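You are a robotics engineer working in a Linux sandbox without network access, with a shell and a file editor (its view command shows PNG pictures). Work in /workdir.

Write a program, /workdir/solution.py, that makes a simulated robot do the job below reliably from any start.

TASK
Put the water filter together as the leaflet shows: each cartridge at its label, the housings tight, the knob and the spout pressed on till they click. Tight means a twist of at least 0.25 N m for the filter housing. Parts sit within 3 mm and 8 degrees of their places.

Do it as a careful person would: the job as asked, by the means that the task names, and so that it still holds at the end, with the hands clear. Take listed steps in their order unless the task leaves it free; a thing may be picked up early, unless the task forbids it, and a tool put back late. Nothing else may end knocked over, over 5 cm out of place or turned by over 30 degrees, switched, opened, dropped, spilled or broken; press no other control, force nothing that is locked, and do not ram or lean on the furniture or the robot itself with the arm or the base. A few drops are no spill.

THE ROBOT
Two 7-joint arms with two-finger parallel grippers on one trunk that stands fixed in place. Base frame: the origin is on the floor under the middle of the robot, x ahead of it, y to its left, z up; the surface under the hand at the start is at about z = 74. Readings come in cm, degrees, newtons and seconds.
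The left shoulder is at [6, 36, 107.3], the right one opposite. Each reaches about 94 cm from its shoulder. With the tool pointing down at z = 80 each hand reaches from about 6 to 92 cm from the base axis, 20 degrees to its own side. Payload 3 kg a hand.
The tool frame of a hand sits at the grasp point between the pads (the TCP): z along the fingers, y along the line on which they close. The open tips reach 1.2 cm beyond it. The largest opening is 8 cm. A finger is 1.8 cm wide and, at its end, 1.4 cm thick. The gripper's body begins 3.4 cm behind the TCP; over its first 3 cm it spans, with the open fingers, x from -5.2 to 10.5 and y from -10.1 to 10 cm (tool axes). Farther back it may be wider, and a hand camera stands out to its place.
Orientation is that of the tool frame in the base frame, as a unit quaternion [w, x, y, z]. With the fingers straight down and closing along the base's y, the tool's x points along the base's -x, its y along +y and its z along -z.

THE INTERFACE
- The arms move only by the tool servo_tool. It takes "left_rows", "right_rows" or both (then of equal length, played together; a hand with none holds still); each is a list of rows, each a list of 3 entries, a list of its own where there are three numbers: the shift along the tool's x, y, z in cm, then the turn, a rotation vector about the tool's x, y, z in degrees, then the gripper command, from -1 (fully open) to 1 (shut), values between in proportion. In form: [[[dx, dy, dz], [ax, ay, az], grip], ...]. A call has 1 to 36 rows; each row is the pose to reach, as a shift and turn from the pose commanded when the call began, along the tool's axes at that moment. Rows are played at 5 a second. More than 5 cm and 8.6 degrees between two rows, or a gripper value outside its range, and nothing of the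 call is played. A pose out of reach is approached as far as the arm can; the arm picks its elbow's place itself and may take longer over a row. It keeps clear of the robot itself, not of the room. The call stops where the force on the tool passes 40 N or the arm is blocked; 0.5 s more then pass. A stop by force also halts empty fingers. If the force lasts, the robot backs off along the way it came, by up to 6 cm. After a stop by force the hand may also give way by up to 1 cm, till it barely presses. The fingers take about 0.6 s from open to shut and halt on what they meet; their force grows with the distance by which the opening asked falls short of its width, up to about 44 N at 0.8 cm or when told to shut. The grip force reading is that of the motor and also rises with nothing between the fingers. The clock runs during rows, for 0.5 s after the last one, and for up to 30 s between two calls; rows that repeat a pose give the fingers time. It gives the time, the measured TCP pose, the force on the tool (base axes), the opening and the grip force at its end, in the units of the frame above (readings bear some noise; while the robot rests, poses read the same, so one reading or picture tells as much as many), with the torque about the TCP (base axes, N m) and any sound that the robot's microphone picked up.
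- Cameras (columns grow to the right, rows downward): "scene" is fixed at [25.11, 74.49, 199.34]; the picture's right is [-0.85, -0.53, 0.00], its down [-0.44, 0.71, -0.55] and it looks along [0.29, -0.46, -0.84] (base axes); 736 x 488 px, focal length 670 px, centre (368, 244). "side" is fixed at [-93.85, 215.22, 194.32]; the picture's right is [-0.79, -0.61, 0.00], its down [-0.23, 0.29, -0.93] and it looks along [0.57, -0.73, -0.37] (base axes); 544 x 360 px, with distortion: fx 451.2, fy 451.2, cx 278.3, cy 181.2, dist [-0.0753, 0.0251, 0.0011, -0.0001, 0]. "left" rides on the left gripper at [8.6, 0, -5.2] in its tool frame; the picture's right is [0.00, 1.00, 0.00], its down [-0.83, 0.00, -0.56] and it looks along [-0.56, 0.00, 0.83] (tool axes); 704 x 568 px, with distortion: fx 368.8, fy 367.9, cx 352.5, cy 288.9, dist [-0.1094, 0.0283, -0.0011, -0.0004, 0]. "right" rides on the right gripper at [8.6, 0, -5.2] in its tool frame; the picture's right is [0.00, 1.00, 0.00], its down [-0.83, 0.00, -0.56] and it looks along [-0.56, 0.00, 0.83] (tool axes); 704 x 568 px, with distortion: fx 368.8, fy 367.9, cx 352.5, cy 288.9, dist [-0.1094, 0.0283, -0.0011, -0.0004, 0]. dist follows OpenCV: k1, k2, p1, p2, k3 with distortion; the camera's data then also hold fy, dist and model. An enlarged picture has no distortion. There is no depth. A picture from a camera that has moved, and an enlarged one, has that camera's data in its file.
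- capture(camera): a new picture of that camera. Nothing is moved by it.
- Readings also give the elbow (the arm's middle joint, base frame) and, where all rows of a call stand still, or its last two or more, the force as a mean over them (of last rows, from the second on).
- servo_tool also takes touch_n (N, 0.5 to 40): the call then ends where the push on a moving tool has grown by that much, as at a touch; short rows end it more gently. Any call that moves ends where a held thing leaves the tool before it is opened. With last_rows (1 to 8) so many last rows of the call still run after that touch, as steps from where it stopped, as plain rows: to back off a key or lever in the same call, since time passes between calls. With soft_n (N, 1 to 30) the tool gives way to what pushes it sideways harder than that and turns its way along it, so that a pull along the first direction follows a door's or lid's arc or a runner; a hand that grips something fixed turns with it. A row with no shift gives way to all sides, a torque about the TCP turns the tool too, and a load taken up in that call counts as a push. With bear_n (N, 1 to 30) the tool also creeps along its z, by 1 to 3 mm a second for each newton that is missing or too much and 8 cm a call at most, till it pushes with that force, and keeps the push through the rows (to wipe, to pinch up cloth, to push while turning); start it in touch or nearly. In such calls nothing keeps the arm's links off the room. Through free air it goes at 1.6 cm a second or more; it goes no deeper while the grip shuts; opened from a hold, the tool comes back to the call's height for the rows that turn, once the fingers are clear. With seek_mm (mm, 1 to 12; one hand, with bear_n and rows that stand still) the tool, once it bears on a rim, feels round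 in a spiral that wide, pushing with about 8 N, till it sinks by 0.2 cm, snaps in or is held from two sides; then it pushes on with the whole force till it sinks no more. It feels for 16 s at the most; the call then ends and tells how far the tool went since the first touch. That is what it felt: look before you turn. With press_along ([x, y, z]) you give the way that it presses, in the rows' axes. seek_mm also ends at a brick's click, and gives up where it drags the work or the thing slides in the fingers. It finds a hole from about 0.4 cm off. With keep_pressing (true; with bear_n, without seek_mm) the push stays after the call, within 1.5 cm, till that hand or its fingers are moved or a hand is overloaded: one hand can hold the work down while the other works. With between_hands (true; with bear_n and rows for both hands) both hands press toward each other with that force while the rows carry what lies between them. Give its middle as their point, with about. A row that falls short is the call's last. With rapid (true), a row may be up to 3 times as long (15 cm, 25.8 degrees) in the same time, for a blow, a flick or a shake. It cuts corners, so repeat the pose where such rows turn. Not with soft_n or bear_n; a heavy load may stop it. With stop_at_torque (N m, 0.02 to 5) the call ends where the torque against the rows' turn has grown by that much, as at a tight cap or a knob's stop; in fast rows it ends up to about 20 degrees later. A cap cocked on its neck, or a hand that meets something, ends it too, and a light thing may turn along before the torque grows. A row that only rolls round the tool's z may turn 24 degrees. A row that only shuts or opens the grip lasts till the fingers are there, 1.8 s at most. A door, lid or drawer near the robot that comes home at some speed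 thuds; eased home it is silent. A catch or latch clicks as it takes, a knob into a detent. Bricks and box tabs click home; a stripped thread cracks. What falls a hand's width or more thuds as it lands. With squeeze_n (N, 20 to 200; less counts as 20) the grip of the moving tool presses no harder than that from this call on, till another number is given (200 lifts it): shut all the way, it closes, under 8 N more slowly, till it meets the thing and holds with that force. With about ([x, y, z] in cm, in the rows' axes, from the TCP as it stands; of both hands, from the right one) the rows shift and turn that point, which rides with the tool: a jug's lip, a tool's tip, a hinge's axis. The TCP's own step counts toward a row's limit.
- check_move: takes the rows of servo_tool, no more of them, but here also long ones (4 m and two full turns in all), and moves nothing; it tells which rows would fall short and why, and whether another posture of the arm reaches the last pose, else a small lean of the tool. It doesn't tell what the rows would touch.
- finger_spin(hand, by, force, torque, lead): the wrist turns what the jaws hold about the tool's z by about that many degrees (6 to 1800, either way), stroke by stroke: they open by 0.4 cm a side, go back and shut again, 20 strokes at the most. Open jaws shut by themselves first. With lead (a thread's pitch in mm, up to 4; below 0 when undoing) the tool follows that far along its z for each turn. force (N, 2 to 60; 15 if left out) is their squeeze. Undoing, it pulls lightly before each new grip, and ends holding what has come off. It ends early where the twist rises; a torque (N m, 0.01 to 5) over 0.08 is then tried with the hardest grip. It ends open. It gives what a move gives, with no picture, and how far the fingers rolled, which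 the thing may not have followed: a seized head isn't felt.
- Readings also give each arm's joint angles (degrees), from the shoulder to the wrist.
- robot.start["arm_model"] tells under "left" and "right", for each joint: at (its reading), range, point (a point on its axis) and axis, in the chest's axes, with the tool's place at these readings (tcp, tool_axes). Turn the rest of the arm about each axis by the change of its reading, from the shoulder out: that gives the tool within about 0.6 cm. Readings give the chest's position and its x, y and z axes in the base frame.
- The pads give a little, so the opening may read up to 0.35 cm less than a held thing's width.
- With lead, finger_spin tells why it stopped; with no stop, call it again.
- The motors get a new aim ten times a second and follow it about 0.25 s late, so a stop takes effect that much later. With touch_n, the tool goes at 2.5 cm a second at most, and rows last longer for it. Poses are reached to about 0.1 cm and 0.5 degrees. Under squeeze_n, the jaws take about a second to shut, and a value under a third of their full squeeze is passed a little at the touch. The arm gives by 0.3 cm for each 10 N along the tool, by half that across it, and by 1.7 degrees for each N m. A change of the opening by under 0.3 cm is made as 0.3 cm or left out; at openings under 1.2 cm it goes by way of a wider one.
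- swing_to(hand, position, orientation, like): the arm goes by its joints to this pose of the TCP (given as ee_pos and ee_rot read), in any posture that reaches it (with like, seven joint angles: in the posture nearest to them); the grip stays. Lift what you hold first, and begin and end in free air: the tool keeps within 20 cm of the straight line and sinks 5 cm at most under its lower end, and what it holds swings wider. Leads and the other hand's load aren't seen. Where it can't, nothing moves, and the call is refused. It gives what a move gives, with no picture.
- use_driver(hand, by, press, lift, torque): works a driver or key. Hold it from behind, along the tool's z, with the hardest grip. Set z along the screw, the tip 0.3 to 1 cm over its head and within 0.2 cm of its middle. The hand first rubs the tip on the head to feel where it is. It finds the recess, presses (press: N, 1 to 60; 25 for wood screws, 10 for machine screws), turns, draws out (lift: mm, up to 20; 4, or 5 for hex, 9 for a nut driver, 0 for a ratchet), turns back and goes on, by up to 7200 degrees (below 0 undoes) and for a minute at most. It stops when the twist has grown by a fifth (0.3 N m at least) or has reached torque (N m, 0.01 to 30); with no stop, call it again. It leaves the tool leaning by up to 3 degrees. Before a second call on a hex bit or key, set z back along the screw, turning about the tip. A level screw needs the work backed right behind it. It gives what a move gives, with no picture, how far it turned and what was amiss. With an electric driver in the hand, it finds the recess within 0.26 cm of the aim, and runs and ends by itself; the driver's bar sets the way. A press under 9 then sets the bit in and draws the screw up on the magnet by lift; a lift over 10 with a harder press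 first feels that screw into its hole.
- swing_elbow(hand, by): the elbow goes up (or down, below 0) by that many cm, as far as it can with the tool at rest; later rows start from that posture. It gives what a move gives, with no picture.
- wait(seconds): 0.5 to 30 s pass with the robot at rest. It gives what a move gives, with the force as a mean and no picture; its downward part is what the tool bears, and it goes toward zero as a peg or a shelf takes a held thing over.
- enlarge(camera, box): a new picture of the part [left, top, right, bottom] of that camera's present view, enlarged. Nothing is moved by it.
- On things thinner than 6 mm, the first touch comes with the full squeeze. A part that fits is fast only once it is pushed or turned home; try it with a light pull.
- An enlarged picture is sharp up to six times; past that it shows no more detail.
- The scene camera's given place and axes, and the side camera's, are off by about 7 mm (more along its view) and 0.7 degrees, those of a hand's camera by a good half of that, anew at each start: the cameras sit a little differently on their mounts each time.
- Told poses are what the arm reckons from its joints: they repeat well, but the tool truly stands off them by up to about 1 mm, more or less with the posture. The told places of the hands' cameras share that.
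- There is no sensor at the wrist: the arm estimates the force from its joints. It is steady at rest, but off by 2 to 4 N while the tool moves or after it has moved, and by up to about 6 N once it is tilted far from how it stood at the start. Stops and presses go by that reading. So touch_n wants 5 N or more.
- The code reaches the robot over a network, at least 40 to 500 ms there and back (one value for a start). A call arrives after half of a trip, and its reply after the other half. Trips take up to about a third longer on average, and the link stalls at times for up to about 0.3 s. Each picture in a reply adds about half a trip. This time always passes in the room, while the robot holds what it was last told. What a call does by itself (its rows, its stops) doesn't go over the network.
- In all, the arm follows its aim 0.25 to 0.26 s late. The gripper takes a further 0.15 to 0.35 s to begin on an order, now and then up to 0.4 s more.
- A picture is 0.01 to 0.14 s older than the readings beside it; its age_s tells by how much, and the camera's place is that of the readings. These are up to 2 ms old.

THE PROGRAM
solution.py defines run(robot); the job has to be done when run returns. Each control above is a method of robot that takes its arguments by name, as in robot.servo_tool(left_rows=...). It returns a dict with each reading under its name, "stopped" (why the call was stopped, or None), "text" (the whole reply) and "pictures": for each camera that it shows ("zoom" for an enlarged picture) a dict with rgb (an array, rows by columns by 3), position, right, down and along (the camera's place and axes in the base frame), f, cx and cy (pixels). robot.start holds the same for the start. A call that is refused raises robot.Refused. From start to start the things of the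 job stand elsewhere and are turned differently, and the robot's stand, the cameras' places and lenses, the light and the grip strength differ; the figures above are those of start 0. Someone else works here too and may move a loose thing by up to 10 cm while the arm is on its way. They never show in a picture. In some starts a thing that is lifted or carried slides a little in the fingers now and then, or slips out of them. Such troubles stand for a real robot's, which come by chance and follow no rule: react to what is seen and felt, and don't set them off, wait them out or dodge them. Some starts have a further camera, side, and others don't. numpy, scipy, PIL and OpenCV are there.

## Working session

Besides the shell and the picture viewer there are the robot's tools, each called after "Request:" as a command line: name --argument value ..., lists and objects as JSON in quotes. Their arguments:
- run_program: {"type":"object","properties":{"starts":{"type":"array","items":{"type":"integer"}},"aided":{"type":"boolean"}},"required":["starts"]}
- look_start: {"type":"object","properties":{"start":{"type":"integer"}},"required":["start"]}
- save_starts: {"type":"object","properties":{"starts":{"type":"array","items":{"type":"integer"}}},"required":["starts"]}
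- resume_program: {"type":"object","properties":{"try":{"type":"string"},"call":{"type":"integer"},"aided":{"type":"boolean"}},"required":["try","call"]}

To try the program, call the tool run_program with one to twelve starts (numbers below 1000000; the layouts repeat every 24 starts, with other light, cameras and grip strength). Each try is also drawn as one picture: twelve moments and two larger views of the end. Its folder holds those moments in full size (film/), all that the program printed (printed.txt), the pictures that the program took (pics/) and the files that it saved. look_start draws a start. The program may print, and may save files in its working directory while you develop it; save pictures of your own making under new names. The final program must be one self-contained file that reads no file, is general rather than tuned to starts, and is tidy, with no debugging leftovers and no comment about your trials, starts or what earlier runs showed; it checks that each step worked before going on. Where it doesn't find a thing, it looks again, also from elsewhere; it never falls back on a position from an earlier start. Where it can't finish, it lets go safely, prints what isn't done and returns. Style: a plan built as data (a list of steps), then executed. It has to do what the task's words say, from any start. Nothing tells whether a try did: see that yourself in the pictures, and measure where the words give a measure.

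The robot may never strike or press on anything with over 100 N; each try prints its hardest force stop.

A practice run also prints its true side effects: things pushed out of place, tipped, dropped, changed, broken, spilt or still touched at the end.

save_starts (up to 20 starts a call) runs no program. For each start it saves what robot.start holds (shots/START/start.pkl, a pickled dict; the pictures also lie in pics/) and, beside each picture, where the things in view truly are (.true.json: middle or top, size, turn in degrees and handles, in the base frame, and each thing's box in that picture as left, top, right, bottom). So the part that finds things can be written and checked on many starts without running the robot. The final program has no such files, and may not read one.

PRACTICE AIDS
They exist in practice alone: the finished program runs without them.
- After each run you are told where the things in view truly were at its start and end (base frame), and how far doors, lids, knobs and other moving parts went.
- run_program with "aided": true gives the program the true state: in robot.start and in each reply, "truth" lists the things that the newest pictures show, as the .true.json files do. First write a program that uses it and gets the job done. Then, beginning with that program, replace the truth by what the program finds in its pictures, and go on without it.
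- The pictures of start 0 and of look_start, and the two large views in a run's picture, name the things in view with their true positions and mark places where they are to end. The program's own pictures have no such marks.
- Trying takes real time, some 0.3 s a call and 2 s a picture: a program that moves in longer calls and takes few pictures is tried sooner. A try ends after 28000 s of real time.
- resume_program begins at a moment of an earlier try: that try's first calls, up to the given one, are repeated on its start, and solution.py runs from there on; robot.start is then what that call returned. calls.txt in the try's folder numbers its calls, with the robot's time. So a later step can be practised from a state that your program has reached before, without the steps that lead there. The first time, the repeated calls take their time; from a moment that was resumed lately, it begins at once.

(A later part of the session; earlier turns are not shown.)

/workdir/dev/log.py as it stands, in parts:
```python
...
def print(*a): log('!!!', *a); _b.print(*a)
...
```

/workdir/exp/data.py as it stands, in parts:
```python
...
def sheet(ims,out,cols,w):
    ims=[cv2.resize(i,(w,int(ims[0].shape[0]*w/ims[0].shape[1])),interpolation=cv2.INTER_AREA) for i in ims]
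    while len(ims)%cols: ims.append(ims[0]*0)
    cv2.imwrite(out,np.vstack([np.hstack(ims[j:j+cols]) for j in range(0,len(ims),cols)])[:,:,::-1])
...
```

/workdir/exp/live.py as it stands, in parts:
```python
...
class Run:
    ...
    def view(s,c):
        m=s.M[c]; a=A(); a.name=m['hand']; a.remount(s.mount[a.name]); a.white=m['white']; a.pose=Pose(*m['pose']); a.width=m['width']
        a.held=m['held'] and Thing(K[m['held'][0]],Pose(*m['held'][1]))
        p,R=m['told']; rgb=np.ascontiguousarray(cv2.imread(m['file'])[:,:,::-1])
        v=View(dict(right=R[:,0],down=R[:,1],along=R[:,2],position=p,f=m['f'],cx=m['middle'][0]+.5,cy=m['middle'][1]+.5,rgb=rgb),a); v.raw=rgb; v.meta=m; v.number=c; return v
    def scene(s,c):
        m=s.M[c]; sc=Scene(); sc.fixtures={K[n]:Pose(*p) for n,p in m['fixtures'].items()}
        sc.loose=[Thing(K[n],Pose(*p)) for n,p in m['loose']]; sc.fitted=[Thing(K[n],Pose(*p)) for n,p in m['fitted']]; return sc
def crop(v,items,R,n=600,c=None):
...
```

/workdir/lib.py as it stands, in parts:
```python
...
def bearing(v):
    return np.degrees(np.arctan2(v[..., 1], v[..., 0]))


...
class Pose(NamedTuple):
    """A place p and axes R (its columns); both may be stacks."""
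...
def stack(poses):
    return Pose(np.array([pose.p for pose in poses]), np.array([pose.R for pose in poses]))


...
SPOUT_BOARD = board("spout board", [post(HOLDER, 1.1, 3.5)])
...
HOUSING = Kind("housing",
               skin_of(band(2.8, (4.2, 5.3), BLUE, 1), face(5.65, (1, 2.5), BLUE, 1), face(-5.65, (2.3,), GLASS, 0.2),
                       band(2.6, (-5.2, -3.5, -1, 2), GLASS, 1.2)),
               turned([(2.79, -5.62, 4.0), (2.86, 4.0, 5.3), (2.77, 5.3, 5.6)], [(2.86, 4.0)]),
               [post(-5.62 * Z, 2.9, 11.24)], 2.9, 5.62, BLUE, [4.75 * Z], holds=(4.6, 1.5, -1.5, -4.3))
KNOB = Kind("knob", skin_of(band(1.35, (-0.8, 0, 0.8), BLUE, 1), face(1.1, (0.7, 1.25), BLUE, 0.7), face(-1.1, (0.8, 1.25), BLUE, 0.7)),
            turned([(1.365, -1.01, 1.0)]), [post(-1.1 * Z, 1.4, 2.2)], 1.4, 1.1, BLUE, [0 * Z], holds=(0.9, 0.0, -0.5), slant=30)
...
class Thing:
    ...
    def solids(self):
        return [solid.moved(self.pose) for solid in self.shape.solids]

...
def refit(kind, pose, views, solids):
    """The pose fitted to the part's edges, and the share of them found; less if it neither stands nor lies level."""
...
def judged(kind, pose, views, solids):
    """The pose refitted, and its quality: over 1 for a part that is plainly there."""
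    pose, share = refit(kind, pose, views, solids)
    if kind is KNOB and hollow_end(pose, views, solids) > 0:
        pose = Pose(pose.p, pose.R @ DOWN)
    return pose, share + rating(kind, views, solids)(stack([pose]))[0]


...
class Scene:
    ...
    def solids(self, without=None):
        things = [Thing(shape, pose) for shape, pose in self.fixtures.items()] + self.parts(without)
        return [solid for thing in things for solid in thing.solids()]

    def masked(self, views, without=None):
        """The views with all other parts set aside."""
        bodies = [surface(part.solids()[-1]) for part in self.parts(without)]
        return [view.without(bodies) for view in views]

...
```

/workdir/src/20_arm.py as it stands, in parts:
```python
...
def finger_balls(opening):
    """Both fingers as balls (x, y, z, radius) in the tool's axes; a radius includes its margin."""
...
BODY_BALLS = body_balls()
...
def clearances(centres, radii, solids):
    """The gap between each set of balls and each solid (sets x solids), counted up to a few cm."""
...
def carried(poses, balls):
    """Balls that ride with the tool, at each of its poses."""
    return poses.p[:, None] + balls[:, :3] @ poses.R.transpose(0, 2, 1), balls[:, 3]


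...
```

```bash
cd /workdir && cat src/90_job.py; cat dev/log.py; cat dev/show.sh
```

```text
# ------------------------------------------------------------------------------------- the job

SETBACKS = 8
MOVES = 12
UNSEEN = [block((30, -200, 0), (200, 200, 92)), block((76, -200, 0), (200, 200, 101)), block((-100, -200, 0), (200, -52, 300))]
CLUTTER = block((30, -200, 0), (200, 200, 87))

# For the left hand, and mirrored for the right: a target from the base's middle, distance, twist and slant.
SURVEY = [((0, 30, -2), 48, 0, 20), ((2, 36, -2), 45, 45, 32), ((2, 20, -2), 45, -35, 30), ((11, 30, -2), 40, 0, 18),
          ((-18, 20, -2), 45, 0, 8)]
CALIBRATION = [((-2.5, 2, 0), *way) for way in ((36, 0, 20), (27, -50, 35), (28, 35, 35), (20, 0, 30), (22, -20, 12), (30, -85, 28))]


class Job:
    def __init__(self, robot):
        self.arms = [Arm(robot, name) for name in ("left", "right")]
        self.scene = Scene()
        self.cartridges = None
        self.lost = True
        self.done = []

    def make_room(self, arm, solids):
        for other in self.arms:
            if other is not arm:
                other.park(solids)

    def tour(self, arm, poses, solids, enough=None):
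        """The views from those of these poses that the arm gets to."""
        self.make_room(arm, solids)
        views = []
        for pose in poses:
            if len(views) != enough:
                with suppress(Setback):
                    arm.travel(pose, solids)
                    if arm.opening < FULL_OPENING:
                        arm.grip(FULL_OPENING)
                    views.append(arm.look())
        return views

    def unseen(self):
        """The room to keep out of while it is not known where things are."""
        return UNSEEN if self.cartridges is None else self.scene.solids() + UNSEEN[:1]

    def round_base(self, arm, ways):
        return [viewpoint(self.scene.base.p + np.multiply(target, (1, arm.side, 1)), distance, arm.side * twist, slant)
                for target, distance, twist, slant in ways]

    def survey(self):
        """Looks over the whole table with both hands and finds everything anew."""
        scene, views, solids = self.scene, [], self.unseen()
        for arm in self.arms:
            views += self.tour(arm, [viewpoint(np.array([68, 4 * arm.side, BASE_TOP]), 46, 0, 25)], solids)
            if self.cartridges is None:
                scene.spot_base(views)
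            views += self.tour(arm, self.round_base(arm, SURVEY), solids)
        scene.find_fixtures(views)
        if self.cartridges is None:
            self.cartridges = scene.read_labels(self.calibrate(self.arms[1], views) + self.calibrate(self.arms[0], views))
        scene.find_base(views)
        scene.refit_fixtures(views)
        scene.find_parts(views)
        self.lost = False

    def calibrate(self, arm, surveyed):
        """Calibrates the hand's camera on the base's labels, seen from several sides; gives those views."""
        scene = self.scene
        spout = Thing(SPOUT, scene.fixtures[SPOUT_BOARD].times(level(*HOLDER + SPOUT.half * Z)))
        views = self.tour(arm, self.round_base(arm, CALIBRATION), scene.solids() + spout.solids() + [CLUTTER])
        if len(views) < 4:
            raise Setback(f"the {arm.name} hand can't look at the base from enough sides")
        scene.calibrate(arm, views, [view for view in surveyed if view.arm is arm])
        return views

    def inspect(self, arm, thing, without):
        """Two close views of a part, from different sides."""
        poses = viewpoints(arm, thing.balls[::3, :3], self.scene.solids(), self.scene.solids(without), 4)
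        return self.tour(arm, poses, self.scene.solids(), 2)

    def kind_for(self, step):
        return step.kind or self.cartridges[np.argmin(length(np.array(NECKS) - step.seat))]

    def choose(self, steps, parts, near=None):
        """The best next move and what makes it: to a step's seat if that can be, else toward a better grip.

        The near arm is favoured.
        """
        def best(planner, kinds, *seat):
            moves = [move for arm, part in product(self.arms, parts) if part.shape in kinds for move in planner(self.scene, arm, part, *seat)]
            return min(moves, key=lambda move: move.cost - 2 * (move.arm is near), default=None)

        for (planner, make), step in product(((mending_moves, self.mend), (moves_to_seat, self.fit), (standing_moves, self.stand)), steps):
            if move := best(planner, [self.kind_for(step)], self.scene.base.times(level(*step.seat + step.rest * Z))):
                return move, partial(make, step)
        for planner, make in ((moves_to_table, self.set_down), (hopping_moves, self.hop), (rolling_moves, self.roll)):
            if move := best(planner, [self.kind_for(step) for step in steps]):
                return move, make
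        raise Setback("no part for it can be taken")

    def reach(self, move):
        """Goes over the part and sees that it is still there; gives the tool's pose at it."""
        arm, part = move.arm, move.part
        grip = part.pose.inverse().times(move.pick)
        arm.opening = move.opening
        arm.travel(move.pick.shifted(RISES[-1] * way_up(move.pick.R)), self.scene.solids())
        self.scene.confirm(part, arm.look())
        return part.pose.times(grip)

    def straddle(self, move):
        """Brings the open fingers down on either side of the part."""
        arm, kind = move.arm, move.part.shape
        pick = self.reach(move)
        if arm.line(pick.shifted(1.5 * way_up(pick.R)), step=0.5, touch_n=9) and arm.line(pick, step=0.4, touch_n=7):
            arm.settle(pick)
        elif length(arm.pose.p - pick.p) > 0.3:
            arm.shunned.append(pick)
            raise Setback(f"the fingers met something on their way to the {kind.name}")

    def take(self, move):
        """Goes to the part and grips it."""
        arm, part, kind = move.arm, move.part, move.part.shape
        planned = part.pose.p
        self.straddle(move)
        (take_low if kind is SEAL or kind is SPOUT and part.tilt > 60 else take_firmly)(arm, kind)
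        held = arm.pose.inverse().times(part.pose)
        held.p[1] = move.pick.local(planned)[1]
        arm.held, arm.source = Thing(kind, held), move._replace(pick=arm.pose)
        self.scene.loose.remove(part)

    def lift(self, arm):
        arm.line(arm.pose.shifted((4.5 if arm.held.shape is SPOUT else 2.5) * way_up(arm.pose.R)), step=0.5)
        check_hold(arm)

    def line_up(self, arm, put, step):
        """Brings the held part right over its seat, by pictures of both; gives the tool's pose at the seat."""
        scene = self.scene
        seat, hover = level(*step.seat + step.rest * Z), (step.entry - step.rest + 1.5) * Z
        goal = scene.base.times(aim(arm, put, seat))
        arm.travel(goal.shifted(hover), scene.solids(), step=2.5)
        for _ in range(4):
            check_hold(arm)
            view = arm.look()
            see_held(arm, view)
            scene.track_base([view if arm.held.shape.hole else view.without([arm.pose.place(arm.held.balls[:, :3])])], scene.solids())
            goal = scene.base.times(aim(arm, put, seat))
            off = length(goal.shifted(hover).p - arm.pose.p)
            arm.line(goal.shifted(hover), step=1)
            if off < 0.4:
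                break
        arm.settle(goal.shifted(hover))
        return goal

    def fit(self, step, move):
        """Takes the part, fits it and sees that it sits."""
        arm = move.arm
        put = self.scene.base.inverse().times(move.put)
        self.take(move)
        goal = self.scene.base.times(aim(arm, put, level(*step.seat + step.rest * Z)))
        if length((goal.p - arm.pose.p)[:2]) < 0.4 and step.kind is not SPOUT:
            step.fit(arm, Pose(np.append(arm.pose.p[:2], goal.p[2]), arm.pose.R))
        else:
            self.lift(arm)
            step.fit(arm, self.line_up(arm, put, step))
        if arm.held:
            let_go(arm, step.entry + 3)
        self.check(arm, step)

    def mend(self, step, move):
        """Gets a seal that lies on its neck to drop round it."""
        self.straddle(move)
        across = move.put.R[:, 1]
        work_down(move.arm, move.put, across * np.sign(across @ (move.pick.p - move.put.p + 3 * move.part.pose.R[:, 2])))
        self.scene.loose.remove(move.part)
        self.check(move.arm, step)

    def carry(self, move):
        """Takes the part and brings it over the place where the move ends; gives the tool's pose at that place."""
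        arm, target = move.arm, move.put.times(move.pick.inverse()).times(move.part.pose)
        self.take(move)
        self.lift(arm)
        arm.travel(move.put.shifted(3.5 * Z), self.scene.solids(), step=2.5)
        see_held(arm, arm.look())
        goal = aim(arm, move.put, target)
        arm.line(goal.shifted(3 * Z), step=1)
        return goal

    def set_down(self, move):
        """Sets the part on the table, to be taken anew."""
        arm, kind = move.arm, move.part.shape
        lower(arm, self.carry(move))
        self.scene.loose.append(Thing(kind, at_rest(kind, arm.pose.times(arm.held.pose))))
        let_go(arm, RISES[-1])

    def stand(self, step, move):
        """Stands the fallen spout loosely in its socket, to be taken anew from above."""
        arm = move.arm
        slip_in(arm, self.carry(move))
        self.scene.loose.append(Thing(SPOUT, arm.pose.times(arm.held.pose)))
        let_go(arm, 0)
        arm.line(arm.pose.shifted(-6 * arm.pose.R[:, 2]), step=1.2)

    def hop(self, move):
        """Lifts a seal off its peg and lays it on the table, where a finger can get inside it."""
        arm = move.arm
        self.straddle(move)
        take_lightly(arm)
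        over = arm.pose.shifted(RISES[1] * Z)
        across = [over, over.shifted((move.put.p - over.p) * (1, 1, 0)), move.put]
        if not arm.play(arm.along([arm.pose, over], 0.9, 6) + arm.along(across, 3, 6) + [move.put]):
            raise Setback("the hand was stopped on its way with the seal")
        arm.grip(move.opening)
        arm.line(arm.pose.shifted(RISES[-1] * Z))
        move.part.pose = at_rest(SEAL, level(*move.put.p))

    def roll(self, move):
        """Rolls a lying part a little way under the shut fingers."""
        arm, stroke = move.arm, move.put.p - move.pick.p
        pick = self.reach(move)
        arm.line(pick.shifted(1.5 * way_up(pick.R)), step=1)
        arm.line(pick.shifted(-0.5 * Z), step=0.3, touch_n=5)
        arm.line(arm.pose.shifted(stroke), step=0.25, bear_n=6, press_along=downward(arm))
        arm.line(arm.pose.shifted(4 * Z), step=0.5)
        move.part.pose = move.part.pose.shifted(stroke / 2)

    def check(self, arm, step):
        """Looks at the base and the fitted part. Any but a seal or a cartridge has been felt to be home."""
        scene, kind = self.scene, self.kind_for(step)
        part = Thing(kind, level(*step.seat))
        scene.fitted.append(part)
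        self.done.append(step.name)
        views = self.inspect(arm, Thing(kind, scene.base.times(part.pose)), part)
        try:
            scene.track_base(scene.masked(views), scene.solids())
        except Setback:
            self.lost = True
        if kind is SEAL or kind in CARTRIDGES:
            try:
                scene.check_seat(part, views)
            except Setback:
                del scene.fitted[-1], self.done[-1]
                raise

    def advance(self, steps):
        """Makes one move toward these steps."""
        if self.lost:
            self.survey()
        move, _ = self.choose(steps, self.scene.loose)
        self.scene.track(move.part, self.inspect(move.arm, move.part, move.part))
        try:
            move, make = self.choose(steps, [move.part], move.arm)
        except Setback:
            return
        self.make_room(move.arm, self.scene.solids())
        make(move)

    def put_back(self, arm):
        """Lowers the held part where it was taken, or right below the hand if there is no way there."""
        check_hold(arm)
        try:
            arm.travel(arm.source.pick.shifted(4.5 * Z), self.scene.solids(), step=2.5)
        except Setback:
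            check_hold(arm)
            lower(arm, arm.pose.shifted((TABLE - arm.pose.p[2]) * Z))
        else:
            (slip_in if arm.held.shape is SPOUT else lower)(arm, arm.source.pick)

    def recover(self):
        """Frees the hands and gets them clear of the table."""
        self.lost = True
        for arm in self.arms:
            if arm.held:
                with suppress(Setback):
                    self.put_back(arm)
            with suppress(Setback):
                if arm.held:
                    let_go(arm, RISES[-1])
                elif arm.pose.p[2] < 92:
                    arm.grip(min(arm.width + 1.2, FULL_OPENING))
                    arm.line(arm.pose.shifted(4 * way_up(arm.pose.R)), step=1.2)

    def carry_out(self, panel):
        """Does the steps of one panel of the leaflet, in any order; tells whether all are done."""
        setbacks = 0
        for _ in range(MOVES * len(panel)):
            steps = [step for step in panel if step.name not in self.done]
            if not steps or setbacks >= SETBACKS:
                break
            try:
                self.advance(steps)
            except (Setback, ValueError) as setback:
                print(f"{steps[0].name}: {setback}")
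                setbacks += 1
                self.recover()
        return all(step.name in self.done for step in panel)


def run(robot):
    job = Job(robot)
    for _, panel in groupby(PLAN, key=lambda step: step.panel):
        if not job.carry_out(list(panel)):
            print("Not done:", "; ".join(step.name for step in PLAN if step.name not in job.done))
            break
    for arm in job.arms:
        with suppress(Setback):
            arm.park(job.scene.solids() or UNSEEN)


# ===== development logging =====
import time as _time, pickle as _pickle, traceback as _tb, os as _os, builtins as _b
np.set_printoptions(precision=2, suppress=True, linewidth=200)
_LOG = open('log.txt', 'w'); _S = dict(clock=0, n=0, calls=0, truth={}, meta=[], job=None, quiet=0); _T0 = _time.time()
_NAMES = {'housing': 'filter housing', 'knob': 'flow knob', 'collar': 'spout collar', 'seal': 'housing seal', 'spout': 'swivel spout', 'base': 'filter base'}
def log(*a): _b.print('%5.0f c%-4d' % (_S['clock'], _S['calls']), *a, file=_LOG); _LOG.flush()
def print(*a): log('!!!', *a); _b.print(*a)
def _true(name, p):
    c = [t for t in _S['truth'].get(_NAMES.get(name, name), [])]
    if not c: return ''
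    t = min(c, key=lambda t: length(np.array(t['centre']) - p))
    return 'TRUE d %s tilt %s yaw %s' % (np.array(t['centre']) - p, t.get('tilt'), t.get('yaw'))
class _Robot:
    def __init__(s, r): s._r = r; s.start = r.start; s.Refused = r.Refused
    def __getattr__(s, name):
        def call(**k):
            r = getattr(s._r, name)(**k); _S['calls'] += 1; _S['clock'] = r.get('clock', _S['clock'])
            if r.get('truth'):
                T = {}
                for t in r['truth']: T.setdefault(t['name'], []).append(t)
                _S['truth'].update(T)
            if name != 'check_move' and 'left_joint angles' in r: _S['q'] = {h: np.round(r[h + '_joint angles']) for h in ('left', 'right')}
            if name == 'check_move' and 'fall short' in r['text']: log('     check_move', len(list(k.values())[0]), _S['q'][list(k)[0][:-5]], r['text'][:400])
            if name in ('swing_elbow', 'swing_to'): log('    ', name, k['hand'], np.round(r[k['hand'] + '_joint angles']), r['stopped'] or '')
            if name in ('servo_tool', 'finger_spin', 'wait'):
                opts = {a: (np.round(b, 2).tolist() if a == 'press_along' else b) for a, b in k.items() if not a.endswith('rows')}
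                h = k.get('hand') or ('left' if 'left_rows' in k else 'right' if 'right_rows' in k else _S.get('h', 'left')); _S['h'] = h
                extra = [l for l in r['text'].split('\n') if any(w in l for w in ('heard', 'since the', 'reach', 'rolled', 'short'))]
                if opts and name != 'wait' or r['stopped'] or extra or r[h + '_gripper_force'] > .25 and name == 'wait':
                    log('    ', name[:5], h[0], opts, np.array(r[h + '_ee_pos']), 'F', r[h + '_force'], 'w', r[h + '_gripper_width'], 'gf', r[h + '_gripper_force'], (r['stopped'] or '')[:90], *[e[:150] for e in extra])
            return r
        return call
def _wrap(owner, name, before=None, after=None):
    f = getattr(owner, name) if not isinstance(owner, dict) else owner[name]
    def g(*a, **k):
        if before: before(*a, **k)
        t = _time.process_time(); r = f(*a, **k)
        if after: after(r, _time.process_time() - t, *a, **k)
        return r
    g.plain = f
    if isinstance(owner, dict): owner[name] = g
    else: setattr(owner, name, g)
def _looked(v, t, arm):
    v.number = _S['calls']; j = _S['job']
    _S['meta'].append(dict(call=v.number, hand=arm.name, told=tuple(v.told), f=v.focal, middle=v.middle, pose=tuple(arm.pose), width=arm.width, mount=arm.mount.copy(), white=arm.white,
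        held=arm.held and (arm.held.shape.name, tuple(arm.held.pose)), truth=dict(_S['truth']), tag=_S.get('tag'),
        fixtures={k.name: tuple(p) for k, p in j.scene.fixtures.items()}, loose=[(p.shape.name, tuple(p.pose)) for p in j.scene.loose], fitted=[(p.shape.name, tuple(p.pose)) for p in j.scene.fitted]))
    _pickle.dump(_S['meta'], open('meta.pkl', 'wb'))
_wrap(Arm, 'look', after=_looked)
def _draw(tag, views, pose, outline):
    for v in views[:2]:
        im = np.clip((v.rgb - 5) * (200 / np.percentile(v.rgb, 98)), 0, 255).astype('u1'); im[v.open == 0] = im[v.open == 0] * .8
        for q in v.project(pose.place(outline(pose.local(v.pose.p))[0])):
            if abs(q).max() < 3000: cv2.circle(im, (int(q[0] * 16), int(q[1] * 16)), 18, (255, 0, 255), -1, cv2.LINE_AA, 4)
        cv2.putText(im, '%d %s' % (v.number, tag), (5, 25), 0, .8, (255, 255, 0), 2)
        cv2.imwrite('d%04d_%s.jpg' % (v.number, tag), im[:, :, ::-1])
def _fitted(r, t, pose, outline, views, spread, reaches, *a, **k):
    caller = next(f.name for f in _tb.extract_stack()[::-1] if f.name not in ('g', '<genexpr>', 'best_of', '_fitted'))
    if caller == 'fitted' and outline is BASE.outline: caller = 'track_base'
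    if caller in ('refit', 'refit_fixtures', 'fitted'): return
    name = next((s.name for s in [BASE, *STOCK] if s.outline is outline), '?'); R = k['hub'].R if 'hub' in k else np.eye(3)
    log('  fit', caller, name, [v.number for v in views[:3]], 'share %.2f' % r[1], 'moved', (r[0].p - pose.p) @ R, turn_vector(r[0].R @ pose.R.T) @ R, 'at', r[0].p, _true(name, r[0].place((0, -3.6, 0) if name == 'spout' else (0, 0, 0))),
        ('yaw %.1f' % bearing(r[0].R[:, 0])) if name in ('base', 'spout') else '')
    if len(views) < 3: _draw(caller + '_' + name.split()[0], views, r[0], outline)
_wrap(globals(), 'fit_outline', after=_fitted)
_wrap(globals(), 'standing_spout', after=lambda r, t, foot, lean, views, solids: (log('  standing_spout', lean, [v.number for v in views[:3]], 'q %.2f yaw %.1f' % (r[1], bearing(r[0].R[:, 0])), _true('spout', r[0].place((0, -3.6, 0)))), len(views) < 3 and _draw('standing%d' % lean, views, r[0], SPOUT.outline)))
_see_held = see_held
def see_held(arm, view):
    was = arm.held.pose
    try: _see_held(arm, view)
    finally:
        kind, now = arm.held.shape, arm.pose.times(arm.held.pose)
        share = fit_outline.plain(now, kind.outline, [view], [FIXED] * 6, (0.1,))[1]
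        log('  see_held', kind.name, [view.number], 'share %.2f' % share, 'moved', arm.held.pose.p - was.p, turn_vector(arm.held.pose.R @ was.R.T), _true(kind.name, now.place((0, -3.6, 0) if kind is SPOUT else (0, 0, 0))), 'est tilt %.1f yaw %.1f' % (angle_between(now.R[:, 2], Z), bearing(now.R[:, 0])))
        _draw('held_' + kind.name.split()[0], [view], now, kind.outline)
_recover = Job.recover
def _recover_logged(job):
    import sys
    if sys.exc_info()[0] is not Setback: log(_tb.format_exc())
    _recover(job)
Job.recover = _recover_logged
def _parts(r, t, scene, views):
    log('parts (%.0f s cpu, total %.0f)' % (t, _time.process_time()))
    for p in scene.loose: log('    ', p.shape.name, p.pose.p, 'tilt %.0f' % p.tilt, _true(p.shape.name, p.pose.p))
_wrap(Scene, 'find_parts', after=_parts)
def _tracked(r, t, scene, p, views):
    log('  track', p.shape.name, p.pose.p, 'tilt %.0f' % p.tilt, _true(p.shape.name, p.pose.p), '%.1fs' % t); _draw('track', views, p.pose, p.shape.outline)
_wrap(Scene, 'track', after=_tracked)
def _chosen(r, t, *a):
    m, make = r; name = make.func.__name__ + ' ' + make.args[0].name[-1] if hasattr(make, 'func') else make.__name__
    f = lambda p: 'tw %d lean %d' % (m.arm.chain.twist(p), angle_between(p.R[:, 2], -Z))
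    log('  move', name, m.arm.name, m.part.shape.name, m.part.pose.p, 'cost %.1f pick[%s] put[%s]' % (m.cost, f(m.pick), f(m.put)), m.put.p, '%.1fs' % t)
_wrap(Job, 'choose', after=_chosen)
_wrap(Job, 'carry_out', before=lambda j, s: (log('=====', s[0].name, 'real %.0f cpu %.0f' % (_time.time() - _T0, _time.process_time())), _S.update(tag=s[0].name)))
_wrap(Job, '__init__', after=lambda r, t, j, robot: _S.update(job=j))
_wrap(Job, 'calibrate', after=lambda r, t, j, arm, _: log('mount', arm.name, arm.mount))
_travel = Arm.travel
def _travel_logged(arm, *a, **k):
    try: return _travel(arm, *a, **k)
    except Setback as e: log('  travel failed:', e); raise
Arm.travel = _travel_logged
_run = run
def run(robot):
    try: _run(_Robot(robot))
    except BaseException: log(_tb.format_exc()); raise
    finally: log('END real %.0f cpu %.0f' % (_time.time() - _T0, _time.process_time()))
#!/bin/bash
# show.sh run from to : compact log between calls
awk -v a=$2 -v b=$3 '{c=substr($2,2)+0; if(c>=a && c<=b) print}' runs/$1/log.txt | grep -v "swing_\|^ *[0-9]* c[0-9]* *       [a-z]* *[a-z]* \[\|wait\|fit track \|fit track_base\|check_seat\|finge" | sed 's/stopped in.*changed by.*/TOUCH/; s/servo//; s/  */ /g' | cut -c1-${4:-190}
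```

```bash
cd /workdir && cat exp/live.py; cat dev/ed.py; cat dev/t_spout.py; ls runs | tail -30
```

```text
import sys,glob,pickle; sys.path.insert(0,'/workdir')
from lib import *
from data import sheet
np.set_printoptions(precision=2,suppress=True,linewidth=190)
K={k.name:k for k in [HOUSING,KNOB,COLLAR,SEAL,BASE,ROOM,LEAFLET,SEAL_BOARD,SPOUT_BOARD,SPOUT]+CARTRIDGES}
NAMES={'housing':'filter housing','knob':'flow knob','collar':'spout collar','seal':'housing seal','spout':'swivel spout'}
class A: remount=Arm.remount
class Run:
    def __init__(s,name):
        s.d=glob.glob('/workdir/runs/'+name)[0]; M=pickle.load(open(s.d+'/meta.pkl','rb'))
        F=sorted(glob.glob(s.d+'/pics/*_zoom.png'),key=lambda f:int(f.split('/')[-1].split('_')[0]))[-len(M):]
        for m,f in zip(M,F): m['file']=f
        s.M={m['call']:m for m in M}; s.mount={m['hand']:m['mount'] for m in M}
    def view(s,c):
        m=s.M[c]; a=A(); a.name=m['hand']; a.remount(s.mount[a.name]); a.white=m['white']; a.pose=Pose(*m['pose']); a.width=m['width']
        a.held=m['held'] and Thing(K[m['held'][0]],Pose(*m['held'][1]))
        p,R=m['told']; rgb=np.ascontiguousarray(cv2.imread(m['file'])[:,:,::-1])
        v=View(dict(right=R[:,0],down=R[:,1],along=R[:,2],position=p,f=m['f'],cx=m['middle'][0]+.5,cy=m['middle'][1]+.5,rgb=rgb),a); v.raw=rgb; v.meta=m; v.number=c; return v
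    def scene(s,c):
        m=s.M[c]; sc=Scene(); sc.fixtures={K[n]:Pose(*p) for n,p in m['fixtures'].items()}
        sc.loose=[Thing(K[n],Pose(*p)) for n,p in m['loose']]; sc.fitted=[Thing(K[n],Pose(*p)) for n,p in m['fitted']]; return sc
def crop(v,items,R,n=600,c=None):
    c=items[0][1].p if c is None else c; q=v.project(c); r=R*v.focal/length(c-v.pose.p); k=r/(n/2); T=np.array([[k,0,q[0]-r],[0,k,q[1]-r]])
    im=cv2.warpAffine(v.raw,T,(n,n),flags=cv2.WARP_INVERSE_MAP|cv2.INTER_CUBIC); im=np.clip(im*(200/np.percentile(im,98)),0,255).astype('u1')
    for kind,pose in items:
        for p in (v.project(pose.place(kind.outline(pose.local(v.pose.p))[0]))-q+r)/k:
            if abs(p).max()<5000: cv2.circle(im,(int(p[0]*16),int(p[1]*16)),22,(255,0,255),-1,cv2.LINE_AA,4)
    cv2.putText(im,str(v.number),(5,22),0,.7,(255,255,0),2)
    return im
def sub(f, a, b, n=1):
    s=open(f).read(); assert s.count(a)>=1, (f,a); assert n!=1 or s.count(a)==1, (f,a,s.count(a)); open(f,'w').write(s.replace(a,b))
def cut(f, a, b, new):
    s=open(f).read(); i=s.index(a); j=s.index(b,i+1); open(f,'w').write(s[:i]+new+s[j:])
H='/workdir/src/00_head.py'; G='/workdir/src/10_geometry.py'; A='/workdir/src/20_arm.py'; V='/workdir/src/30_vision.py'; SH='/workdir/src/40_shapes.py'; P='/workdir/src/50_parts.py'; S='/workdir/src/60_scene.py'; N='/workdir/src/70_planning.py'; F='/workdir/src/80_fitting.py'; J='/workdir/src/90_job.py'
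# spout only, with injected faults
_key = lambda robot: int(abs(robot.start['right_ee_pos'][0]) * 1000) + int(robot.start['pictures']['scene']['rgb'][:8].sum())
def _run(robot):
    rng = np.random.default_rng(_key(robot)); mode = rng.choice(['drop', 'drop', 'drop', 'yaw', 'off']); todo = [mode] + (['yaw'] if mode == 'off' else ['off'] if mode == 'yaw' else [])
    line_up = Job.line_up
    def faulty(job, arm, put, step):
        if 'drop' in todo:
            todo.remove('drop')
            goal = job.scene.base.times(aim(arm, put, level(*step.seat + 3.7 * Z)))
            poses = arm.along([arm.pose] + arm.route(arm.pose, goal, job.scene.solids()), 2.5, 7.5)
            arm.play(poses[:rng.integers(3, len(poses))])
            o = arm.opening; arm.grip(arm.width + .6); arm.pause(1); arm.grip(o); log('######## DROP', job.scene.base.local(arm.pose.p))
        goal = line_up(job, arm, put, step)
        if 'yaw' in todo:
            todo.remove('yaw'); s = goal.times(arm.held.pose)
            goal = s.nudged(np.r_[0, 0, 0, 0, 0, 11.]).times(arm.held.pose.inverse()); log('######## YAW')
        if 'off' in todo:
            todo.remove('off'); goal = goal.shifted(.6 * heading(rng.uniform(0, 360))); log('######## OFF')
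        arm.line(goal.shifted(3.6 * Z))
        return goal
    Job.line_up = faulty
    job = Job(robot); log('MODE', todo); log('RESULT', job.carry_out(PLAN[11:]))
    t = _S['truth']['swivel spout'][0]; log('FINAL', job.scene.base.local(np.array(t['centre'])), t['yaw'], _S['truth']['filter base'][0]['yaw'])
    for arm in job.arms: arm.park(job.scene.solids())
SETBACKS = 4
028_start25
028_start26
028_start27
028_start28
028_start29
028_start30
028_start31
028_start32
028_start33
028_start34
028_start35
029_start24
030_start48
030_start49
030_start52
030_start54
030_start56
030_start59
031_start72
031_start73
031_start74
031_start75
031_start76
031_start77
031_start78
031_start79
031_start80
031_start81
031_start82
031_start83
```

```bash
cd /workdir && cat runs/031_start72/printed.txt | head -30; grep -n "!!!" runs/031_start72/log.txt | cut -c1-150
```

```text
housing tight on neck 3: the fingers met something on their way to the housing
housing tight on neck 3: the fingers met something on their way to the housing
housing tight on neck 3: the fingers met something on their way to the housing
housing tight on neck 3: the fingers met something on their way to the housing
knob clicked on its stem: the knob is not where it was
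knob clicked on its stem: the knob is not where it was
knob clicked on its stem: the knob is not where it was
235: 1104 c513  !!! housing tight on neck 3: the fingers met something on their way to the housing
251: 1210 c570  !!! housing tight on neck 3: the fingers met something on their way to the housing
267: 1308 c625  !!! housing tight on neck 3: the fingers met something on their way to the housing
284: 1415 c683  !!! housing tight on neck 3: the fingers met something on their way to the housing
335: 1747 c825  !!! knob clicked on its stem: the knob is not where it was
345: 1835 c876  !!! knob clicked on its stem: the knob is not where it was
354: 1918 c926  !!! knob clicked on its stem: the knob is not where it was
```

```bash
cd /workdir && dev/show.sh 031_start72 495 515 210; dev/show.sh 031_start72 680 760 210; dev/show.sh 031_start72 815 1000 200 | head -40; ls runs/031_start72/d0[5-9]*| tr '\n' ' '
```

```text
 1066 c496 r {'touch_n': 5} [ 70.78 -53.59 81.35] F [-0.9, -0.4, 3.0] w 0.0 gf 31.6 TOUCH
 1071 c497 r {'bear_n': 6, 'press_along': [0.41, 0.41, 0.82]} [ 72.47 -49.21 81.05] F [-2.8, -0.2, 5.6] w 0.0 gf 31.5 
 1074 c498 move roll right housing [ 72.29 -50.25 76.85] cost 7.3 pick[tw -75 lean 34] put[tw -75 lean 34] [ 73.03 -47.07 81.48] 4.2s
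 1088 c505 track housing [ 72.74 -49.29 76.85] tilt 90 TRUE d [-0.04 0.09 0.05] tilt 89 yaw -111.0 0.4s
 1088 c505 move set_down right housing [ 72.74 -49.29 76.85] cost 20.0 pick[tw -22 lean 17] put[tw 90 lean 9] [48. -4.46 77.69] 1.0s
 1098 c511 fit confirm housing [511] share 0.71 moved [-0.02 -0.01 0. ] [0. 0. 0.03] at [ 72.72 -49.3 76.85] TRUE d [-0.02 0.1 0.05] tilt 89 yaw -111.0 
 1102 c512 r {'touch_n': 9} [ 68.8 -47.19 79.04] F [-0.9, -0.4, 1.9] w 7.21 gf 0.1 
 1104 c513 r {'touch_n': 7} [ 68.69 -47.25 78.19] F [-1.2, 2.5, -1.2] w 7.21 gf 0.1 TOUCH
 1409 c681 fit confirm housing [681] share 0.65 moved [ 0.01 0.02 -0. ] [ 0. 0. -0.07] at [ 72.72 -49.29 76.85] TRUE d [-0.02 0.09 0.05] tilt 89 yaw -111.0 
 1413 c682 r {'touch_n': 9} [ 68.81 -47.12 79.03] F [0.1, -0.9, 1.7] w 7.21 gf 0.1 
 1415 c683 r {'touch_n': 7} [ 68.76 -47.31 77.99] F [-1.4, 0.1, 0.9] w 7.21 gf 0.2 TOUCH
 1478 c726 standing_spout 0 [691, 694, 697] q 1.53 yaw -90.4 TRUE d [ 0.06 0.02 -0.05] tilt 1 yaw -89.0
 1478 c726 parts (9 s cpu, total 216)
 1478 c726 move set_down right housing [ 72.73 -49.41 76.85] cost 23.5 pick[tw -16 lean 29] put[tw -45 lean 70] [48.53 -0.53 81.39] 0.7s
 1504 c733 track housing [ 72.72 -49.31 76.85] tilt 90 TRUE d [-0.02 0.11 0.05] tilt 89 yaw -111.0 0.9s
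 1504 c733 move set_down right housing [ 72.72 -49.31 76.85] cost 36.0 pick[tw -22 lean 17] put[tw 90 lean 9] [48. -4.46 77.69] 0.9s
 1509 c736 fit confirm housing [736] share 0.71 moved [-0.02 0.01 0. ] [ 0. 0. -0.04] at [ 72.7 -49.3 76.85] TRUE d [-0. 0.1 0.05] tilt 89 yaw -111.0 
 1513 c737 r {'touch_n': 9} [ 68.77 -47.12 79.08] F [-0.4, -0.4, 0.9] w 7.21 gf 0.1 
 1515 c738 r {'touch_n': 7} [ 68.65 -47.25 77.63] F [-0.7, 0.0, 1.2] w 7.21 gf 0.1 TOUCH
 1517 c739 r {'squeeze_n': 40} [ 68.65 -47.24 77.65] F [-0.8, -0.9, 2.2] w 5.68 gf 41.4 
 1532 c746 see_held housing [746] share 0.63 moved [-0.02 -0.02 0.04] [0. 2.28 0. ] TRUE d [0.06 0.09 0.07] tilt 89 yaw -2.0 est tilt 87.8 yaw -0.6
 1538 c748 r {'touch_n': 6} [48. -4.55 77.68] F [-1.2, 0.3, 2.0] w 5.68 gf 40.8 TOUCH
 1542 c750 move set_down left housing [48. 0.01 76.9 ] cost 3.0 pick[tw -90 lean 40] put[tw -90 lean 50] [48. -0. 84.22] 2.1s
 1730 c816 ===== knob clicked on its stem real 4291 cpu 228
 1730 c816 move fit m right knob [ 59.63 -27.8 76.3 ] cost 3.6 pick[tw -67 lean 10] put[tw 77 lean 10] [72.48 -7.55 79.8 ] 0.8s
 1747 c825 !!! knob clicked on its stem: the knob is not where it was
 1810 c869 standing_spout 0 [834, 837, 840] q 1.52 yaw -90.0 TRUE d [ 0.1 -0. -0.04] tilt 1 yaw -89.0
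 1810 c869 parts (7 s cpu, total 245)
 1810 c869 move fit m right knob [ 59.62 -27.8 76.3 ] cost 3.6 pick[tw -67 lean 10] put[tw 77 lean 10] [72.49 -7.6 79.8 ] 0.9s
 1835 c876 !!! knob clicked on its stem: the knob is not where it was
 1898 c920 standing_spout 0 [883, 886, 889] q 1.53 yaw -90.2 TRUE d [ 0.07 0.03 -0.05] tilt 1 yaw -89.0
 1898 c920 parts (5 s cpu, total 258)
 1898 c920 move fit m right knob [ 59.63 -27.81 76.3 ] cost 3.6 pick[tw -67 lean 10] put[tw 77 lean 10] [72.48 -7.6 79.8 ] 0.6s
 1918 c926 !!! knob clicked on its stem: the knob is not where it was
 1981 c970 standing_spout 0 [935, 938, 941] q 1.53 yaw -89.7 TRUE d [ 0.1 -0.01 -0.04] tilt 1 yaw -89.0
 1981 c970 parts (7 s cpu, total 274)
 1981 c970 move fit m right knob [ 59.64 -27.79 76.3 ] cost 3.6 pick[tw -67 lean 10] put[tw 77 lean 10] [72.48 -7.57 79.79] 0.7s
 2003 c976 track knob [ 59.57 -27.76 76.3 ] tilt 0 TRUE d [0.03 0.06 0. ] tilt 0 yaw 2.0 0.4s
 2003 c976 move fit m right knob [ 59.57 -27.76 76.3 ] cost 3.6 pick[tw -67 lean 9] put[tw 77 lean 10] [72.48 -7.57 79.79] 0.9s
 2013 c979 fit confirm knob [979] share 0.84 moved [0.04 0.07 0. ] [-0. -0. -0.] at [ 59.62 -27.69 76.3 ] TRUE d [-0.02 -0.01 -0. ] tilt 0 yaw 2.0 
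 2016 c980 r {'touch_n': 9} [ 59.61 -27.72 78.69] F [-0.5, 0.9, 0.1] w 4.18 gf 0.0 
 2018 c981 r {'touch_n': 7} [ 59.58 -27.7 77.26] F [0.5, -0.6, 2.6] w 4.18 gf 0.1 
 2024 c985 r {'squeeze_n': 40} [ 59.68 -27.77 77.25] F [-0.7, 0.7, 0.2] w 2.72 gf 40.9 
 2039 c994 see_held knob [994] share 0.75 moved [ 0.2 -0.02 -0.08] [ 0. -2.6 -0. ] TRUE d [ 0.06 0.31 -0.04] tilt 0 yaw 147.0 est tilt 2.6 yaw 144.7
 2047 c999 r {'touch_n': 6} [72.47 -7.11 81.15] F [-1.1, 0.8, 3.5] w 2.72 gf 40.7 TOUCH
 2047 c1000 see_held knob [1000] share 0.75 moved [-0.02 0. 0.04] [-0. -0.58 0. ] TRUE d [-0.01 0.23 -0.02] tilt 3 yaw 147.0 est tilt 0.4 yaw 145.0
runs/031_start72/d0502_track.jpg runs/031_start72/d0505_track.jpg runs/031_start72/d0511_confirm_housing.jpg runs/031_start72/d0558_track.jpg runs/031_start72/d0562_track.jpg runs/031_start72/d0568_confirm_housing.jpg runs/031_start72/d0616_track.jpg runs/031_start72/d0620_track.jpg runs/031_start72/d0623_confirm_housing.jpg runs/031_start72/d0671_track.jpg runs/031_start72/d0676_track.jpg runs/031_start72/d0681_confirm_housing.jpg runs/031_start72/d0729_track.jpg runs/031_start72/d0733_track.jpg runs/031_start72/d0736_confirm_housing.jpg runs/031_start72/d0746_held_housing.jpg runs/031_start72/d0758_track.jpg runs/031_start72/d0761_track.jpg runs/031_start72/d0764_confirm_housing.jpg runs/031_start72/d0779_held_housing.jpg runs/031_start72/d0787_track.jpg runs/031_start72/d0790_track.jpg runs/031_start72/d0793_confirm_housing.jpg runs/031_start72/d0802_held_housing.jpg runs/031_start72/d0802_track_base_base.jpg runs/031_start72/d0813_track_base_base.jpg runs/031_start72/d0816_track_base_base.jpg runs/031_start72/d0973_track.jpg runs/031_start72/d0976_track.jpg runs/031_start72/d0979_confirm_knob.jpg runs/031_start72/d0994_held_knob.jpg runs/031_start72/d0994_track_base_base.jpg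 
```

```bash
cd /workdir && export OMP_NUM_THREADS=1 OPENBLAS_NUM_THREADS=1 && cat > exp/t40.py <<'E'
import sys; sys.path.insert(0,'/workdir/exp')
from live import *
r=Run('031_start72'); sc=r.scene(511); v=r.view(511)
m=r.M[511]; print([ (n,[ (t['centre'],t.get('yaw'),t.get('size')) for t in T]) for n,T in m['truth'].items() if 'board' in n or 'tray' in n])
print({k.name:(p.p,bearing(p.R[:,0])) for k,p in sc.fixtures.items()})
part=[p for p in sc.loose if p.shape is HOUSING][0]
for z in (78.4,78.19,77.7):
    tool=Pose(np.array([68.69,-47.25,z]),v.tool.R)
    S=sc.solids(part)
    f=clearances(*carried(stack([tool]),finger_balls(7.2)),S)[0]; b=clearances(*carried(stack([tool]),BODY_BALLS),S)[0]
    print(z,[(k,round(f[k],2),round(b[k],2)) for k in range(len(S)) if min(f[k],b[k])<2], clearances(*carried(stack([tool]),finger_balls(7.2)),part.solids()),clearances(*carried(stack([tool]),BODY_BALLS),part.solids()))
ims=[crop(v,[(HOUSING,part.pose),(SPOUT_BOARD,sc.fixtures[SPOUT_BOARD])],16,700)]
v=r.view(505); ims.append(crop(v,[(HOUSING,part.pose),(SPOUT_BOARD,sc.fixtures[SPOUT_BOARD])],16,700))
# knob
for c in sorted(r.M):
    if 816<c<=825 or 970<c<=976:
        v=r.view(c); sc=r.scene(c); k=[p for p in sc.loose if p.shape is KNOB][0]
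        ims.append(crop(v,[(KNOB,k.pose)],5,700)); 
        vs=sc.masked([v],k); print(c,judged(KNOB,k.pose,vs,sc.solids(k))[1],refit(KNOB,k.pose,vs,sc.solids(k))[1])
sheet(ims,'v/a.png',3,600)
E
python exp/t40.py; sed -n 1,3p runs/031_start72/calls.txt | cut -c1-300; grep -n "^ *51[23] " runs/031_start72/calls.txt | cut -c1-400
```

```text
[('cartridge board', [([67.5, 36.1, 75.2], -95.0, [24.0, 20.0, 2.4])]), ('housing board', [([67.1, -28.2, 76.3], -89.0, [24.0, 20.0, 4.7])])]
{'base': (array([68.32,  4.64, 77.5 ]), np.float64(-85.32135659095523)), 'room': (array([103.33, -56.31,  74.  ]), np.float64(0.15743869570332258)), 'leaflet': (array([82.42,  5.02, 74.  ]), np.float64(-88.66733288304226)), 'seal board': (array([67.37, 36.07, 75.2 ]), np.float64(-94.83147275561382)), 'spout board': (array([ 67.1 , -28.27,  75.2 ]), np.float64(-88.680578910942))}
78.4 [(9, np.float64(1.68), np.float64(4.36)), (11, np.float64(5.0), np.float64(0.32))] [[0.59]] [[1.22]]
78.19 [(9, np.float64(1.47), np.float64(4.15)), (11, np.float64(5.0), np.float64(0.32))] [[0.52]] [[1.02]]
77.7 [(9, np.float64(0.98), np.float64(3.66)), (11, np.float64(5.0), np.float64(0.32))] [[0.4]] [[0.55]]
822 1.6715580422555836 0.84
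825 0.13040937638974015 0.13040937638974015
973 1.681596585626991 0.84
976 1.5580636519593738 0.753284244877922
1 0.3 s check_move
2 2.6 s servo_tool
3 4.0 s servo_tool
512:512 1101.8 s servo_tool
513:513 1103.5 s servo_tool
```

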